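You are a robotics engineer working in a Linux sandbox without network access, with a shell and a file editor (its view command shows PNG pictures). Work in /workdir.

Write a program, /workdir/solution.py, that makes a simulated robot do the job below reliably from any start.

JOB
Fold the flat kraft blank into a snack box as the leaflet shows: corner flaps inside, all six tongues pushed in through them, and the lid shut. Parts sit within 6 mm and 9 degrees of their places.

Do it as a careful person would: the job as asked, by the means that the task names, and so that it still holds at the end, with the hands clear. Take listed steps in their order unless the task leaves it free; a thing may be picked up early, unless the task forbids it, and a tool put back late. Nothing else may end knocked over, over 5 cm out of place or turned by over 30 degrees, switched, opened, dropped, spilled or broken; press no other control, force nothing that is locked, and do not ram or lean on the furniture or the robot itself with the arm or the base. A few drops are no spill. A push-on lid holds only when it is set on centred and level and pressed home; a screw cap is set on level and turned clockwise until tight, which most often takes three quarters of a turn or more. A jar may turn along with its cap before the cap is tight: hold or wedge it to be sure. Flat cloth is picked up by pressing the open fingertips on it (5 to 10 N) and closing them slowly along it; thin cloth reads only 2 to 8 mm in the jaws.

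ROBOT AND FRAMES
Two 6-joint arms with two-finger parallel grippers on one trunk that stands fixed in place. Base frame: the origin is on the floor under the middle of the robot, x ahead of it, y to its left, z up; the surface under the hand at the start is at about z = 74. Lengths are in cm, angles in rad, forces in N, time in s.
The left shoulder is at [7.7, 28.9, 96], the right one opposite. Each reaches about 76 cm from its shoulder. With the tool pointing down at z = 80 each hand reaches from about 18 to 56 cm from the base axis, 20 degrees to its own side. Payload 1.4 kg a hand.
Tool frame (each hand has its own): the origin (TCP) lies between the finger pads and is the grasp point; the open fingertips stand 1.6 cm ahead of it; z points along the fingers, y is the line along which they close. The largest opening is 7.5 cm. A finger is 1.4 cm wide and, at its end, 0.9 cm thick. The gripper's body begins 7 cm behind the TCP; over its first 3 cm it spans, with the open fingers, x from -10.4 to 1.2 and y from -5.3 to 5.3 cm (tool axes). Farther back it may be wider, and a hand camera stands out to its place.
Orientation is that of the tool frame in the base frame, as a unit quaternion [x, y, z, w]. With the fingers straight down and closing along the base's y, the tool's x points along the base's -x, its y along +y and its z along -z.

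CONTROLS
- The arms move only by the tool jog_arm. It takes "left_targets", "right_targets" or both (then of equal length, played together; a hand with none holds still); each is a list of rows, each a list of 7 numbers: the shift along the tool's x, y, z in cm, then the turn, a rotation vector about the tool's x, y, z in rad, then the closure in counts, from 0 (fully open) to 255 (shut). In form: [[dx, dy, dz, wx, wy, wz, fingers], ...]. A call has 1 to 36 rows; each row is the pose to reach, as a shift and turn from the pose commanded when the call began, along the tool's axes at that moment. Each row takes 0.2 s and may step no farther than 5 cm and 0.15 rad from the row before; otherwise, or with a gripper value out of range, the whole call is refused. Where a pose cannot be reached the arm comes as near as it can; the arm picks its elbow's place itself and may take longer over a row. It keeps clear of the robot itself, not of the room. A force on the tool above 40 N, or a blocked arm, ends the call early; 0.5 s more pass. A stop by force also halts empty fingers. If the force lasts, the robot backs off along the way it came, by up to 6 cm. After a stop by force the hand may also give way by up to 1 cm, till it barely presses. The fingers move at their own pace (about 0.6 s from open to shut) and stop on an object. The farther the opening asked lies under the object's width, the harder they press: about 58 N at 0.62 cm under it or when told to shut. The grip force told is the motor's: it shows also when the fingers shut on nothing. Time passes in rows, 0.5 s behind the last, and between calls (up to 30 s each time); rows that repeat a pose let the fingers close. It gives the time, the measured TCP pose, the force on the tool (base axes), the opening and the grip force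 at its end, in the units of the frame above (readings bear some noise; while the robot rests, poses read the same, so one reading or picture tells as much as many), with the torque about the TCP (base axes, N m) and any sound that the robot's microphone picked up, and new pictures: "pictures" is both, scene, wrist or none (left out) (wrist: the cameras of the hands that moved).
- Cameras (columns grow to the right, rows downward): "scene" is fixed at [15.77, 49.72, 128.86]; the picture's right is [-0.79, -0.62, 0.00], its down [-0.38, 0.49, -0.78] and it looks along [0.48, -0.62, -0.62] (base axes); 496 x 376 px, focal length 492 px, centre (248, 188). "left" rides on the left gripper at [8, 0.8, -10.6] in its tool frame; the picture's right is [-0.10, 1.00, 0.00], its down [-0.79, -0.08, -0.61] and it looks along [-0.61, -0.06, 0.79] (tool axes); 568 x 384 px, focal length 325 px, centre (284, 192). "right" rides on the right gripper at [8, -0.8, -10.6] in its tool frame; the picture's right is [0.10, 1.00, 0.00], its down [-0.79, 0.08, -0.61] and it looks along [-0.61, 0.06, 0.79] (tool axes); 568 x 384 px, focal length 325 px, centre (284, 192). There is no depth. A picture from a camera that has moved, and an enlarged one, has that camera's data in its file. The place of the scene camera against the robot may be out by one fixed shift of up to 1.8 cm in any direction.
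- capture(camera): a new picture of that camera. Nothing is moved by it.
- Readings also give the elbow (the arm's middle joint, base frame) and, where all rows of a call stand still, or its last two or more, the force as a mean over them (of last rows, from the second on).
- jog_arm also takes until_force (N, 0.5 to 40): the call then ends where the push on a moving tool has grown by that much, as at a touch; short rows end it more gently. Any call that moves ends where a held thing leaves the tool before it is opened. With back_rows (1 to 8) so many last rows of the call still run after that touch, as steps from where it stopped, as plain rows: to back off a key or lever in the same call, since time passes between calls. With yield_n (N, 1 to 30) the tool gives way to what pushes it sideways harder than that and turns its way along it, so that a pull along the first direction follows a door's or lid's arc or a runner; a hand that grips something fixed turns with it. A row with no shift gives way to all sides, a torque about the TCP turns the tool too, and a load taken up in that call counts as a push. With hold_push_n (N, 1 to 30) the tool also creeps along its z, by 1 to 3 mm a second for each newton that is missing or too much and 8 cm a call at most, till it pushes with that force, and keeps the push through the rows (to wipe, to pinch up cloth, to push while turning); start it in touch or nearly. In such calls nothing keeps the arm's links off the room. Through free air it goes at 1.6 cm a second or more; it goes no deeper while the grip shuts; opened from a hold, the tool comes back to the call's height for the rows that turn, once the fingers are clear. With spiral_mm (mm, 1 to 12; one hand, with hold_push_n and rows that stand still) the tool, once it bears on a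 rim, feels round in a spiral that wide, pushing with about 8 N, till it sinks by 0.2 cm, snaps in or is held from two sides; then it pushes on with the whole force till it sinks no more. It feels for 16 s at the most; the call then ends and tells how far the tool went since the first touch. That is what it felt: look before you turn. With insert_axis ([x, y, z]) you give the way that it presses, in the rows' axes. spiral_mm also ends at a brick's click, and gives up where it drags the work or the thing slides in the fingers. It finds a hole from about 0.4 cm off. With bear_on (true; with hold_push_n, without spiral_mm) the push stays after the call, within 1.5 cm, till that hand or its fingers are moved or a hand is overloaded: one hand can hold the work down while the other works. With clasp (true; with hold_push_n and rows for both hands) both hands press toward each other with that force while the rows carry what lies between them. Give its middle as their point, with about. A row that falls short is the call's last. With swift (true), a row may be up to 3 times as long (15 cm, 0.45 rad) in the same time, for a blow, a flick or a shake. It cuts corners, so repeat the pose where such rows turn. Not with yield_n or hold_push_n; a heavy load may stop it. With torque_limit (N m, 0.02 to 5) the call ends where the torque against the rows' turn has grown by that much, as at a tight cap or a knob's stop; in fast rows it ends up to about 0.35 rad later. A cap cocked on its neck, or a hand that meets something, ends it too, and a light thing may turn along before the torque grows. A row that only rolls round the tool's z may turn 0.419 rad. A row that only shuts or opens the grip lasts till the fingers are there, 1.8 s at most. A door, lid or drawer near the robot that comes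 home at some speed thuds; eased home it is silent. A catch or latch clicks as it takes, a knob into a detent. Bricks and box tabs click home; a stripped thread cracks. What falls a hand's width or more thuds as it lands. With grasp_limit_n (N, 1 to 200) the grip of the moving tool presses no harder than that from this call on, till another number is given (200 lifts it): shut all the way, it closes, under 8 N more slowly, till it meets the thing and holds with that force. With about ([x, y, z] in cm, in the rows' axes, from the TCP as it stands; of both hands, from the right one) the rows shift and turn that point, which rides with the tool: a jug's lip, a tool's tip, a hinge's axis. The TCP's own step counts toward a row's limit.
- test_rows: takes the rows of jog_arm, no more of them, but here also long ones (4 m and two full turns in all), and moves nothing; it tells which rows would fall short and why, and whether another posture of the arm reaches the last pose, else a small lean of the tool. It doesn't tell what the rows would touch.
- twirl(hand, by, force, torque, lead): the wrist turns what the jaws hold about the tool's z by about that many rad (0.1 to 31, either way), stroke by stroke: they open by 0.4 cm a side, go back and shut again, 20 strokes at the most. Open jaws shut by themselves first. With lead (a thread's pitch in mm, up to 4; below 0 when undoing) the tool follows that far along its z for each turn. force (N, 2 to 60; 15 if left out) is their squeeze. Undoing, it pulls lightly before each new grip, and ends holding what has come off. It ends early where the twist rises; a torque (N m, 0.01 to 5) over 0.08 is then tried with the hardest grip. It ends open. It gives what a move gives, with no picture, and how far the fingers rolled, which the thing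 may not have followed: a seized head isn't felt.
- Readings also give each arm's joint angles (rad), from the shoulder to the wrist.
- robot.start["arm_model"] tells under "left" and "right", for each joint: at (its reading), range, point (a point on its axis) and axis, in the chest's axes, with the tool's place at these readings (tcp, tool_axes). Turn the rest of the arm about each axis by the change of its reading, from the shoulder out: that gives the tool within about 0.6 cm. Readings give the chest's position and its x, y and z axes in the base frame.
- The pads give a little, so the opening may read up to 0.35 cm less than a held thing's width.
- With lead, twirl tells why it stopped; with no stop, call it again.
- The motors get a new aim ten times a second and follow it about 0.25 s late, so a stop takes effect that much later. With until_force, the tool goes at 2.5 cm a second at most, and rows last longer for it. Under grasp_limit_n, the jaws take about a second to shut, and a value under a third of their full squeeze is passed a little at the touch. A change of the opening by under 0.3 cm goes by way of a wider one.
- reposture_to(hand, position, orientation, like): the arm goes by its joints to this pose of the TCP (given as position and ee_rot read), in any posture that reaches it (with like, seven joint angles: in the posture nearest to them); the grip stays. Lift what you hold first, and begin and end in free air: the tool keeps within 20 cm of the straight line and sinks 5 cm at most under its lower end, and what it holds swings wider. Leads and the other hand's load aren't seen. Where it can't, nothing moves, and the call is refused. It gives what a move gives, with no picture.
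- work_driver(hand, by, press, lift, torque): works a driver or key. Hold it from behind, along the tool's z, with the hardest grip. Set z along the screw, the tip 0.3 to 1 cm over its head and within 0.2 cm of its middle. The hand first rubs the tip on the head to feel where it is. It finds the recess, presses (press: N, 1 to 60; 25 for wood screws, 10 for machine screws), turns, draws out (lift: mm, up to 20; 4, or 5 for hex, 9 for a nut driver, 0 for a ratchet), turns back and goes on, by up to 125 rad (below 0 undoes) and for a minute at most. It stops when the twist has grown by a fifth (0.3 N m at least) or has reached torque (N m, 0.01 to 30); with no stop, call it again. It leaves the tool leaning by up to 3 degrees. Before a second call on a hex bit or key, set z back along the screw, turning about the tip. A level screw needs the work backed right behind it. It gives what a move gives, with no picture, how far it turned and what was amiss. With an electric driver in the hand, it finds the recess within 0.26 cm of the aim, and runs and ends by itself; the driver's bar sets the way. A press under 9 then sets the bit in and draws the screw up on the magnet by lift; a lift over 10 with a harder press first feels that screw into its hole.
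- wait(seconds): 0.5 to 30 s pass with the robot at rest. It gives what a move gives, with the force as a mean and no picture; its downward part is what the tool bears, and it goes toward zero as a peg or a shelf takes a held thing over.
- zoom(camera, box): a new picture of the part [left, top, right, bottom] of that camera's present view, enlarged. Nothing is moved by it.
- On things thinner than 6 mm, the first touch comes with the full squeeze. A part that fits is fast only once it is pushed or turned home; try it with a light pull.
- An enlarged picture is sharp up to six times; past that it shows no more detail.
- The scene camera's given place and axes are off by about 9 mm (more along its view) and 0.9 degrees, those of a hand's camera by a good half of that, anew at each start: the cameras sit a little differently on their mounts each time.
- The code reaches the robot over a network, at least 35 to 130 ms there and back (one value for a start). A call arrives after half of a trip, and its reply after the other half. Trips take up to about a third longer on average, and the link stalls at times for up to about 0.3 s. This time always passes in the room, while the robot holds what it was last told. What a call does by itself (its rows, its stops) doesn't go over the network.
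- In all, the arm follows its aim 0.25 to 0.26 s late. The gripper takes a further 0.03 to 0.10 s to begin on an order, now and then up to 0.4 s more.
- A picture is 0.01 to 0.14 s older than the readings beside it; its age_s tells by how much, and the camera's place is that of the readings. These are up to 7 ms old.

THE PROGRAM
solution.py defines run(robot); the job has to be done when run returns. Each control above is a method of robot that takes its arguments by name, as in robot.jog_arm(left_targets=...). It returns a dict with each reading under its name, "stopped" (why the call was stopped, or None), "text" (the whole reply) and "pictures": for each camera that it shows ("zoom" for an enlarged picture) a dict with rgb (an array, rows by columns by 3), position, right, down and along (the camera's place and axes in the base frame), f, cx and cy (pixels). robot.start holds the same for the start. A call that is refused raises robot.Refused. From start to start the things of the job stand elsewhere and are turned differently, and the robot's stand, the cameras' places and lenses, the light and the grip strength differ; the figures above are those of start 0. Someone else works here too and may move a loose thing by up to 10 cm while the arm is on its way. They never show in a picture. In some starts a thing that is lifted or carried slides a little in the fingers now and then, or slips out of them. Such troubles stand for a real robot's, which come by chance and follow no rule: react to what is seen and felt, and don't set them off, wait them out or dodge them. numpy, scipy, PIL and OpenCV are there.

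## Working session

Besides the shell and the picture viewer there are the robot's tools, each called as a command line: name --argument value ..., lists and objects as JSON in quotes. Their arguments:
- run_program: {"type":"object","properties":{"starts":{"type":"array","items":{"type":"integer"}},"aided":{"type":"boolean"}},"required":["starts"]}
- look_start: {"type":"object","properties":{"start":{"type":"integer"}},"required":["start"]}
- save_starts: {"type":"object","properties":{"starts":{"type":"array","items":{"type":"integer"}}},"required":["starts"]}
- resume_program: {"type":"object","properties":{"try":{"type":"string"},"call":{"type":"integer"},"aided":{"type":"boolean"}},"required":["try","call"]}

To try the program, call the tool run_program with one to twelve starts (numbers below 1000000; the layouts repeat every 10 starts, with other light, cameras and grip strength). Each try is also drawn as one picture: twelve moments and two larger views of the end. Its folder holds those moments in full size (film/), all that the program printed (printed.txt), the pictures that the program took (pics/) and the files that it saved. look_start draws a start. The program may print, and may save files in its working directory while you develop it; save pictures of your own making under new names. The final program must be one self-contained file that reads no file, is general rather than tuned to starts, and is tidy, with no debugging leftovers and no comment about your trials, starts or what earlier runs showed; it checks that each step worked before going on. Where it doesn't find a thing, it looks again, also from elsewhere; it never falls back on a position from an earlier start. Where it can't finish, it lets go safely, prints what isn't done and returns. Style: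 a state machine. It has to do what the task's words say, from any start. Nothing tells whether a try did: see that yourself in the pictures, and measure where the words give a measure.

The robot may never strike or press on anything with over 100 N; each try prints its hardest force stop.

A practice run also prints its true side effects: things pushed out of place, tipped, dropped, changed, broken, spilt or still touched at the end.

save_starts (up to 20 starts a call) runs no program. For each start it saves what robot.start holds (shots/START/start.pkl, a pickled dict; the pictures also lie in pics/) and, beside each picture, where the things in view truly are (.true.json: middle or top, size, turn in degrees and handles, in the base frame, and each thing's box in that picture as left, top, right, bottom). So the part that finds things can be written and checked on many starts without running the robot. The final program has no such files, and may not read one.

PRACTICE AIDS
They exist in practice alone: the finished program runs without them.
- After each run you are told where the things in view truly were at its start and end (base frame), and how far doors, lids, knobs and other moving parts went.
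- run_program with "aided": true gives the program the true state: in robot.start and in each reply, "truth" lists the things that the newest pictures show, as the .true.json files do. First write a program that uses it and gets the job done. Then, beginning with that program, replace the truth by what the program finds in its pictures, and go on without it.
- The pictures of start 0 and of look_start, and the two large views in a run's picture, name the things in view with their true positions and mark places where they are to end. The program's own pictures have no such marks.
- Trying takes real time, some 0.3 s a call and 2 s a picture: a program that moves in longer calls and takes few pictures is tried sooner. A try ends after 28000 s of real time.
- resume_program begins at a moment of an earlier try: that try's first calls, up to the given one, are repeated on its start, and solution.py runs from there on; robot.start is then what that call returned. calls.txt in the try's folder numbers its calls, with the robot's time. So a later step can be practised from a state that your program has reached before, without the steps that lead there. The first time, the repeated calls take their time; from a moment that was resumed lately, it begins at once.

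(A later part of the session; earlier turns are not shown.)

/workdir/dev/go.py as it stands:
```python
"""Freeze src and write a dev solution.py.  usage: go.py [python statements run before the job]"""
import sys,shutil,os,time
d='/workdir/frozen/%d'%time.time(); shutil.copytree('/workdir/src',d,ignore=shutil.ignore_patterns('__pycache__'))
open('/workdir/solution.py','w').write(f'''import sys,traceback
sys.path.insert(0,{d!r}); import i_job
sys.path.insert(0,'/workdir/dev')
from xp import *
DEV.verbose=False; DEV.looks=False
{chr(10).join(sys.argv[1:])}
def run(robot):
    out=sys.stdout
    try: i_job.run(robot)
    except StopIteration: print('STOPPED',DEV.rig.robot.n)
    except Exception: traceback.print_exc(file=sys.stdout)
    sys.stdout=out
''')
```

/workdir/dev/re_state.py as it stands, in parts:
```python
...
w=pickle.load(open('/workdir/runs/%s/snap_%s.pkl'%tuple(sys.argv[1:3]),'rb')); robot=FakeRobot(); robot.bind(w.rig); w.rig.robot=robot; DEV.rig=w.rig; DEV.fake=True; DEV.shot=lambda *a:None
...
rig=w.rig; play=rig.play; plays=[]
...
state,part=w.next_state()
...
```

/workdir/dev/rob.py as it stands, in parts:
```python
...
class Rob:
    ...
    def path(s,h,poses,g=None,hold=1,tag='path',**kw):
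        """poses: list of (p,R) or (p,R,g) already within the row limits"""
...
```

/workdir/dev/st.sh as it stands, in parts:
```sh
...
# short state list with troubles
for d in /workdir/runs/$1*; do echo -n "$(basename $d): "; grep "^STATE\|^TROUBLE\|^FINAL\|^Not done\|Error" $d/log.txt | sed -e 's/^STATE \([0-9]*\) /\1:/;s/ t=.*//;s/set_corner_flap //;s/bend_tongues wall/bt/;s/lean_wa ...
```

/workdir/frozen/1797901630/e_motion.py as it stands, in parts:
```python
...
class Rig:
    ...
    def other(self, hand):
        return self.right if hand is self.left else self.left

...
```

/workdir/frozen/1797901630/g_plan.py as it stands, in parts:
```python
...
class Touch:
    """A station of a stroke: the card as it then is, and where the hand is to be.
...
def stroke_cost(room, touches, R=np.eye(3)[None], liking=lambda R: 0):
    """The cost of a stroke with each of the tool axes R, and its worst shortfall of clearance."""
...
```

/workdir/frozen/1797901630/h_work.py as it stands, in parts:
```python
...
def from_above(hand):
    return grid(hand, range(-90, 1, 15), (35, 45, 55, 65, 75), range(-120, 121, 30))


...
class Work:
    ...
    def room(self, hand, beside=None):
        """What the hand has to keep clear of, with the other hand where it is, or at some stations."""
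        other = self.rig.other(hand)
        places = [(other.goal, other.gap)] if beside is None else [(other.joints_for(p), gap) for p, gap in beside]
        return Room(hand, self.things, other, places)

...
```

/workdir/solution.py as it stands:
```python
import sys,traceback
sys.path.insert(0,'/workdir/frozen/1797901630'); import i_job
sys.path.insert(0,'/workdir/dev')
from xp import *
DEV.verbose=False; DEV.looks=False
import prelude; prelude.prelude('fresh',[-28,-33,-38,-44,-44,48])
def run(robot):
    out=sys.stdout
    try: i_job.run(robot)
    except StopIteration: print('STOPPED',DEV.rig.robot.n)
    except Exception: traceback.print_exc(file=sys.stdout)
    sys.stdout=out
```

```bash
cd /workdir; for s in 90 92 94 96; do grep -E "NOTE|TROUBLE" runs/083_start$s/log.txt | sed -e 's/a move ended early.*</</' | cut -c1-330; done; sed -n '/^class Room/,/^def stroke_cost/p' src/g_plan.py
```

```text
  NOTE 100 None ['right hand out of reach, approached as far as the arm can: row 4 (row 4: the arm would meet the other arm; short by 0.8 cm and 0.0 rad)']
TROUBLE 100 < place drag let_go withdraw move play
  NOTE 106 None ['right hand out of reach, approached as far as the arm can: row 1 (row 1: the arm would meet the other arm; short by 1.0 cm and 0.0 rad)']
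  NOTE 107 None ['left hand out of reach, approached as far as the arm can: row 1 (row 1: the arm would meet the other arm; short by 2.5 cm and 0.017 rad)']
TROUBLE 107 < look_again survey park go play
  NOTE 94 None ['right hand out of reach, approached as far as the arm can: row 4 (row 4: the arm would meet the other arm; short by 0.8 cm and 0.0 rad)']
TROUBLE 94 < place drag let_go withdraw move play
  NOTE 99 None ['right hand out of reach, approached as far as the arm can: row 5 (row 5: the arm would meet the other arm; short by 0.7 cm and 0.0 rad)']
  NOTE 100 None ['right hand out of reach, approached as far as the arm can: row 1 (row 1: the arm would meet the other arm; short by 1.4 cm and 0.0 rad)']
  NOTE 101 None ['left hand out of reach, approached as far as the arm can: row 1 (row 1: the arm would meet the other arm; short by 2.5 cm and 0.017 rad)']
TROUBLE 101 < look_again survey park go play
  NOTE 96 None ['right hand out of reach, approached as far as the arm can: row 1 (row 1: the arm would meet the other arm; short by 0.6 cm and 0.0 rad)']
TROUBLE 96 < place drag let_go withdraw move play
  NOTE 101 None ['right hand out of reach, approached as far as the arm can: row 4 (row 4: the arm would meet the other arm; short by 0.9 cm and 0.0 rad)']
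  NOTE 102 None ['right hand out of reach, approached as far as the arm can: row 1 (row 1: the arm would meet the other arm; short by 1.4 cm and 0.0 rad)']
  NOTE 103 None ['left hand out of reach, approached as far as the arm can: row 1 (row 1: the arm would meet the other arm; short by 2.4 cm and 0.017 rad)']
TROUBLE 103 < look_again survey park go play
  NOTE 108 None ['right hand out of reach, approached as far as the arm can: row 4 (row 4: the arm would meet the other arm; short by 0.8 cm and 0.0 rad)']
  NOTE 109 None ['right hand out of reach, approached as far as the arm can: row 1 (row 1: the arm would meet the other arm; short by 1.3 cm and 0.0 rad)']
  NOTE 193 None ['left hand out of reach, approached as far as the arm can: row 6 (row 6: the arm would meet the other arm; short by 0.5 cm and 0.017 rad)']
TROUBLE 193 < place drag pin press play
  NOTE 213 None ['left hand out of reach, approached as far as the arm can: row 1 (row 1: the arm would meet the other arm; short by 0.8 cm and 0.017 rad)']
TROUBLE 213 < place drag pin press play
class Room:
    """What one hand has to keep clear of, besides the card: the table, standing things and the other arm."""

    def __init__(self, hand, things, other=None, places=()):
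        """The other arm is taken to be at all of its places, each given by joint angles and opening."""
        self.model, self.things, self.spheres = hand.model, things, np.full((len(ARM_RADII), 3), 999.0)
        for q, gap in places:
            pose = other.model.true_pose(q)
            self.things = np.vstack([self.things, pose @ HandShape.of(gap).skin])
            self.spheres = np.vstack([self.spheres, arm_spheres(other.model, q[None], pose.p[None], pose.R[None])[0]])

    def joints(self, p, R):
        back = self.model.foot().inv()
        return self.model.inverse(back @ p, back.R @ R) - self.model.cal[ZEROS]

    def shortfall(self, q, p, R, gap, points):
        """For each pose, by how much the hand or arm comes too near to anything, in cm."""
        shape, middle = HandShape.of(gap), p.mean(0)
        points = np.vstack([points, self.things])
        points = points[np.linalg.norm(points - middle, axis=1) < 32 + np.ptp(p, axis=0).max()]
        heights = p[:, 2:] + R[:, 2] @ shape.corners.T - TABLE
        arm = arm_spheres(self.model, q, p, R)
        body = np.concatenate([arm, (p[:, None] + (R @ [(-4.4, -7.5, -1.5, 8.5), (0,) * 4,
                                                        (-14, -9, -9, -13.5)]).transpose(0, 2, 1))], 1)
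        radii = np.r_[ARM_RADII, 3.5, 5.5, 5.5, 3]
        between = np.linalg.norm(body[:, :, None] - self.spheres, axis=3) - radii[:, None]
        between -= np.resize(ARM_RADII, len(self.spheres))
        near = np.linalg.norm(arm[:, :5, None] - points[::5], axis=3).min(2, initial=99) - ARM_RADII[:5]
        bench = np.linalg.norm(np.maximum(body[..., ::2] - BENCH, 0), axis=2) - radii - 3 * (np.arange(len(radii)) == 0)
        return np.max([shape.shortfall(p, R, points), (wanted_room(shape.corners[:, 2]) - heights).max(1),
                       3 * (2 - bench.min(1)), 10 * (-1.2 - q[:, 3]),
                       2.2 - between.min((1, 2)), 1.2 - near.min(1), (2 + TABLE + ARM_RADII - arm[..., 2]).max(1)], 0)


class Touch:
    """A station of a stroke: the card as it then is, and where the hand is to be.

    The hand's point `lead` lies at the point. With a normal, the fingertips stand on the plane through the point.
    `finger` picks one finger of an open hand. The tool's axes are those of the stroke, turned by `ride`.
    The parts in `without` are meant to be touched."""

    def __init__(self, card, point, normal=None, gap=SHUT, finger=0, lead=(0, 0, 0), ride=np.eye(3), without=()):
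        self.card, self.point, self.normal, self.ride = card, point, normal, ride
        self.gap, self.finger, self.without = gap, finger, without
        self.lead = vec(*lead) + finger * (gap + TIP_THICK) / 2 * Y

    def place(self, axes):
        R = self.ride @ axes
        p = self.point - R @ self.lead
        if self.normal is not None:
            half = vec(TIP_HALF, TIP_THICK / 2 if self.finger else TIP_THICK + self.gap / 2, 0)
            p = p + (np.abs(self.normal @ R) @ half)[..., None] * self.normal
        return p, R

    def pose(self, axes=np.eye(3)):
        return Pose(*self.place(axes))


def stroke_cost(room, touches, R=np.eye(3)[None], liking=lambda R: 0):
```

```bash
cd /workdir; sed -n '/^def stroke_cost/,/^def find_way/p' src/g_plan.py; grep -E "STATE|choose|pick" runs/083_start96/log.txt | sed -n 4,20p; cat dev/re_state.py
```

```text
def stroke_cost(room, touches, R=np.eye(3)[None], liking=lambda R: 0):
    """The cost of a stroke with each of the tool axes R, and its worst shortfall of clearance."""
    cost, worst = np.zeros(len(R)) + liking(R), np.full(len(R), -np.inf)
    places = [touch.place(R) for touch in touches]
    joints = [room.joints(*place) for place in places]
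    spare = np.min([np.minimum(q - JOINT_LOW, JOINT_HIGH - q).min(1) for q in joints], 0)
    stretch = np.min([q[:, 2] for q in joints], 0)
    straight = np.maximum(0.7 - stretch, 0) + 7 * np.maximum(0.6 - stretch, 0)  # A nearly straight arm sways.
    cost += np.where(spare > 0.07, 3 * np.maximum(0.25 - spare, 0) + straight, np.inf)
    for k in np.argsort([min(k % 3, 1) for k in range(len(touches))], kind="stable"):
        live = np.flatnonzero(cost + 3 * np.maximum(worst, 0) < np.min(cost) + 8)
        worst[np.setdiff1d(np.arange(len(R)), live)] = np.inf
        if len(live):
            touch = touches[k]
            lack = room.shortfall(joints[k][live], places[k][0][live], places[k][1][live], touch.gap,
                                  card_skin(touch.card, places[k][0][live].mean(0), touch.without))
            worst[live] = np.maximum(worst[live], lack)
    return cost + 3 * np.maximum(worst, 0) + 0.3 * np.maximum(worst, -1), worst


def find_way(room, start, end, gap, card):
STATE 81 place  t=95 cpu=15
STATE 106 set_corner_flap frontflapL t=127 cpu=17
STATE 108 find  t=131 cpu=17
STATE 109 calibrate  t=150 cpu=22
STATE 188 place  t=242 cpu=31
STATE 199 look_again  t=259 cpu=33
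STATE 208 place  t=278 cpu=40
STATE 219 look_again  t=292 cpu=44
STATE 227 place  t=306 cpu=50
STATE 252 place  t=345 cpu=55
STATE 277 set_corner_flap frontflapL t=379 cpu=56
"""Dry-run one state from a snapshot.  usage: re_state.py RUN N [statements]"""
import sys,os; sys.path.insert(0,'/workdir/dev'); os.makedirs('/tmp/dry',exist_ok=True); os.chdir('/tmp/dry')
from xp import *
w=pickle.load(open('/workdir/runs/%s/snap_%s.pkl'%tuple(sys.argv[1:3]),'rb')); robot=FakeRobot(); robot.bind(w.rig); w.rig.robot=robot; DEV.rig=w.rig; DEV.fake=True; DEV.shot=lambda *a:None
w.__dict__.setdefault("worked",set()); w.__dict__.setdefault("waver",0); w.__dict__.setdefault("bent",[])
rig=w.rig; play=rig.play; plays=[]
def logged(tracks,*a,**k):
    plays.append({h.name:(h.goal,[q for q,_ in t]) for h,t in tracks.items()}); return play(tracks,*a,**k)
rig.play=logged
state,part=w.next_state()
exec('\n'.join(sys.argv[3:]) or 'state(part)')
if DEV.shots: sheet(DEV.shots,3)
```

```bash
cd /workdir; cat > /tmp/pl.py <<'E'
DEV.verbose=True
import h_work
old=w.crowding; log=[]
def cr(plan):
    c=old(plan); other=w.rig.other(plan.hand)
    if plan.under:
        touch=Touch(w.card,w.card.at("floor",plan.pin_at,0.03),Z); cost,worst=stroke_cost(w.room(other,plan.beside),[touch],from_above(other)); k=np.argmin(cost)
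        print('   cand',plan.hand.name,plan.name,len(plan.stations),'crowd %.1f worst %.1f'%(c,worst[k]))
    return c
w.crowding=cr; w.waver=int(os.environ.get('WAVER',0))
state(part)
E
python3 dev/re_state.py 083_start96 188 "exec(open('/tmp/pl.py').read())" 2>&1 | grep -v Warn | head -30; echo; WAVER=2 python3 dev/re_state.py 083_start96 188 "exec(open('/tmp/pl.py').read())" 2>&1 | grep -v Warn | head -30
```

```text
  return _methods._mean(a, axis=axis, dtype=dtype,
  ret = ret.dtype.type(ret / rcount)
   cand right wallL 13 crowd 5.7 worst 1.7
   cand right wallL 13 crowd 13.6 worst 4.1
   cand right wallL 11 crowd 0.4 worst 0.1
   drag right wallL 11 True -5.9
   choose L (-82, 43, -46) 0.5/-0.0
   choose L (-65, 78, 0) -0.3/-4.5
   choose R (-65, 62, 0) -0.1/-2.9

  return _methods._mean(a, axis=axis, dtype=dtype,
  ret = ret.dtype.type(ret / rcount)
   cand right wallL 13 crowd 5.7 worst 1.7
   cand right wallL 13 crowd 13.6 worst 4.1
   cand right wallL 11 crowd 0.4 worst 0.1
   cand right front 11 crowd 0.0 worst -0.8
   cand right front 11 crowd 0.0 worst -0.8
   cand right wallL 11 crowd 0.0 worst -0.7
   cand right front 9 crowd 0.0 worst -0.8
   drag right wallL 11 True -5.9
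   choose L (-60, 55, 0) 0.1/-0.7
   choose L (-50, 86, 15) -0.3/-4.4
   choose R (-80, 62, -15) -0.1/-0.8
```

```bash
cd /workdir; cat runs/*/log.txt runs/*/printed.txt 2>/dev/null | grep -E "^TROUBLE|stay in its" | sed -E 's/^TROUBLE [0-9]+ //; s/a move ended early.*</early </; s/\[.*\]//' | cut -c1-110 | sort | uniq -c | sort -rn | head -30; for d in runs/07[5-9]_* runs/08[23]_*; do n=$(sed '/PRELUDE/q' $d/log.txt 2>/dev/null | grep -c "STATE.*\(find\|calibrate\)"); [ "$n" -gt 2 ] && echo "$d $n"; done
```

```text
     62 early < set_corner_flap set_upright fold pin press play
     27 the left hand has no way to reach the card < shut_lid choose
     27 the card is not to be seen < look_again survey
      9 the left hand has no way to reach the card < tuck_flap choose
      7 the right hand finds no free way < place drag go
      6 the left hand has no way to reach the card < look_again survey look_at choose
      6 the card is not where it was < bend_tongues crease sight
      5 the card is not to be seen < roll_up push_wall survey
      4 the card is not where it was < push_lid_tongue poke sight
      4 early < push_lid_tongue hold_lip pinch grip play
      4 early < look_again survey park go play
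      3 the right hand has no way to reach the card < look_again survey look_at choose
      3 the right hand finds no free way < look_again survey look_at go
      3 the fingers do not catch the card's edge < roll_up lift catch
      3 early < place drag let_go withdraw move play
      3 early < look_again survey look_at go play
      2 the card is not to be seen < push_lid_tongue survey
      2 the blank is not to be seen < find
      2 early < place drag pin press play
      2 early < bend_tongues crease follow move play
      1 the right hand finds no free way < set_corner_flap set_upright survey park go
      1 the fingers do not catch the card's edge < set_corner_flap set_upright fold lift catch
      1 the card is not to be seen < tuck_flap survey
      1 the card is not to be seen < set_skirt set_upright survey
      1 the card is not to be seen < lean_wall set_upright survey
      1 early < set_skirt set_upright lean_out pinch grip play
      1 early < set_skirt set_upright fold follow move play
      1 early < set_lid_flap set_upright fold lift catch press play
      1 early < roll_up move play
      1 early < roll_up lift catch move play
```

```bash
cd /workdir; python3 - <<'E'
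import sys; sys.path.insert(0,'dev'); from ed import sub
sub('h','''        return max(stroke_cost(self.room(other, plan.beside), [touch], from_above(other))[0].min(), 0)
''','''        cost, worst = stroke_cost(self.room(other, plan.beside), [touch], from_above(other))
        return max(np.min(cost + 2 * np.maximum(worst + 0.8, 0)), 0)
''')
E
python3 dev/re_state.py 083_start96 188 "exec(open('/tmp/pl.py').read())" 2>&1 | grep -v "Warn\|ret" | head -30
sed -n '/^def recognise/,/^def gauge_tongue/p' src/d_vision.py;  sed -n '/^def find_card/,/^def /p' src/d_vision.py; sed -n '/    def align/,/^class /p' src/d_vision.py
```

```text
   cand right wallL 13 crowd 10.7 worst 1.7
   cand right wallL 13 crowd 23.4 worst 4.1
   cand right wallL 11 crowd 2.3 worst 0.1
   cand right front 11 crowd 0.0 worst -0.8
   drag right front 11 True -5.8
   choose L (-60, 65, 30) -0.0/-0.8
   choose L (-65, 78, 0) -0.3/-4.5
   choose R (-65, 62, 0) -0.1/-2.9
def recognise(card, views, doubtful, others):
    """Fit the card to some views, starting from how it is expected to be."""
    spread = (0.5, 0.5, 0.1, 2, 2, 3) if card.upright() else (0.5, 0.5, 0.03, 0.3, 0.3, 3)

    def refine(guess):
        return Fit(guess, views, spread, dict.fromkeys(PANELS[1:], 4), np.repeat((0.03, 0.1), 3))

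    best = refine(card)
    if best.share() > 0.6:
        best = mend(best, refine, doubtful, others)
    if best.share() < 0.85:
        guesses = [best] + [refine(guess) for guess in search_table(card, views, 12, 36)]
        best = mend(max(guesses, key=Fit.merit), refine, doubtful, others)
    return best


def gauge_tongue(card, tongue, view, free, most):
def find_card(card, view, swing):
    """The card, anywhere round where it is expected, in a view whose camera is only roughly known."""
    guesses = search_table(card, [view], 18, swing)
    return max((Fit(guess, [view], (2, 2, 0, 0, 0, 6), {}, (0.7, 0.7, 1, 1, 1, 1)) for guess in guesses), key=Fit.merit)


def mend(fit, refine, doubtful, others=()):
    def align(self, card, reach=60):
        """Turn and shift the camera so that the card's lines lie roughly on those of the picture."""
        half = reach // 2
        field = cv2.resize(self.edge_field(1.5), None, fx=0.5, fy=0.5, interpolation=cv2.INTER_AREA)
        shape, field = field.shape, np.pad(field, ((half, half), (half, half), (0, 0)))
        _, _, pixels, along, seen = self.lines(card)
        angle, best = np.arctan2(along[:, 1], along[:, 0]), (-np.inf,)
        for roll in np.radians(np.arange(-7.5, 7.6, 1.5)):
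            for scale in (0.94, 0.97, 1, 1.03, 1.06):
                moved = (pixels - self.centre) @ rot(Z * roll)[:2, :2].T * scale + self.centre
                ok = self.inside(moved, seen)
                cells, twice = (moved[ok] / 2).astype(int), 2 * (angle[ok] + roll)
                stencil = np.zeros(shape, "f4")
                np.add.at(stencil, (cells[:, 1], cells[:, 0]), np.c_[np.cos(twice), np.sin(twice)])
                _, score, _, (u, v) = cv2.minMaxLoc(cv2.matchTemplate(field, stencil, cv2.TM_CCORR))
                best = max(best, (score, roll, scale, 2 * (u - half), 2 * (v - half)))
        _, roll, scale, du, dv = best
        self.pose = self.pose @ Pose(R=rot(vec(dv / self.f, -du / self.f, -roll)))
        self.pose = self.prior = self.pose.backed(np.median(seen[:, 2]) * (1 / scale - 1))

    def match(self, card, reach):
        """Look across each line of the card for the picture's edge, within reach pixels."""
        lines = self.lines(card)
        index, points, pixels, along, seen = (item[self.inside(lines[2], lines[4])] for item in lines)
        if not len(index):
            return None
        across, steps = np.c_[-along[:, 1], along[:, 0]], np.arange(-reach - 4, reach + 4.01, 0.5)
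        rays = pixels[:, None] + steps[:, None] * across[:, None]
        profile = sum(self.read(self.tone, rays + k * along[:, None]) for k in (-1.5, 0, 1.5)) / 3
        dark = self.read(self.dark.astype("f4"), rays) > 0.5
        step = 2 * np.linalg.norm(gaussian_filter1d(profile, 1.6, axis=1, order=1), axis=2)
        groove = 12 * gaussian_filter1d(profile.mean(2), 2.4, axis=1, order=2)
        strength = np.where(card.free_edges()[index, None], step, groove)
        before, at, after, steps = strength[:, :-2], strength[:, 1:-1], strength[:, 2:], steps[1:-1]
        peak = (at > before) & (at >= after) & (at > 0.008) & ~dark[:, 1:-1] & (np.abs(steps) <= reach)
        trust = np.where(peak, at / (np.abs(at) + 0.03), 0)
        pick = np.arange(len(index)), (trust * np.exp(-0.85 * (steps / reach) ** 2)).argmax(1)
        bend = np.minimum(before[pick] - 2 * at[pick] + after[pick], -1e-9)
        offset = steps[pick[1]] + 0.5 * np.clip(0.5 * (before[pick] - after[pick]) / bend, -0.5, 0.5)
        slope = np.c_[across, -(across * seen[:, :2]).sum(1) / seen[:, 2]] * self.f / seen[:, 2:]
        return dict(index=index, points=points, slope=slope @ self.pose.R.T, offset=offset, trust=trust[pick],
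                    open=~dark[:, dark.shape[1] // 2], scale=self.f / seen[:, 2])


class Fit:
```

```bash
cd /workdir; python3 dev/go.py "import prelude; prelude.prelude('moved',[(-6,7,0),(0,9,15),(-6,0,15),(4,7,20),(-4,-2,20),(0,6,0),(-3,1,0),(2,3,0),(-2,9,30)])"
```

```text
(no output)
```

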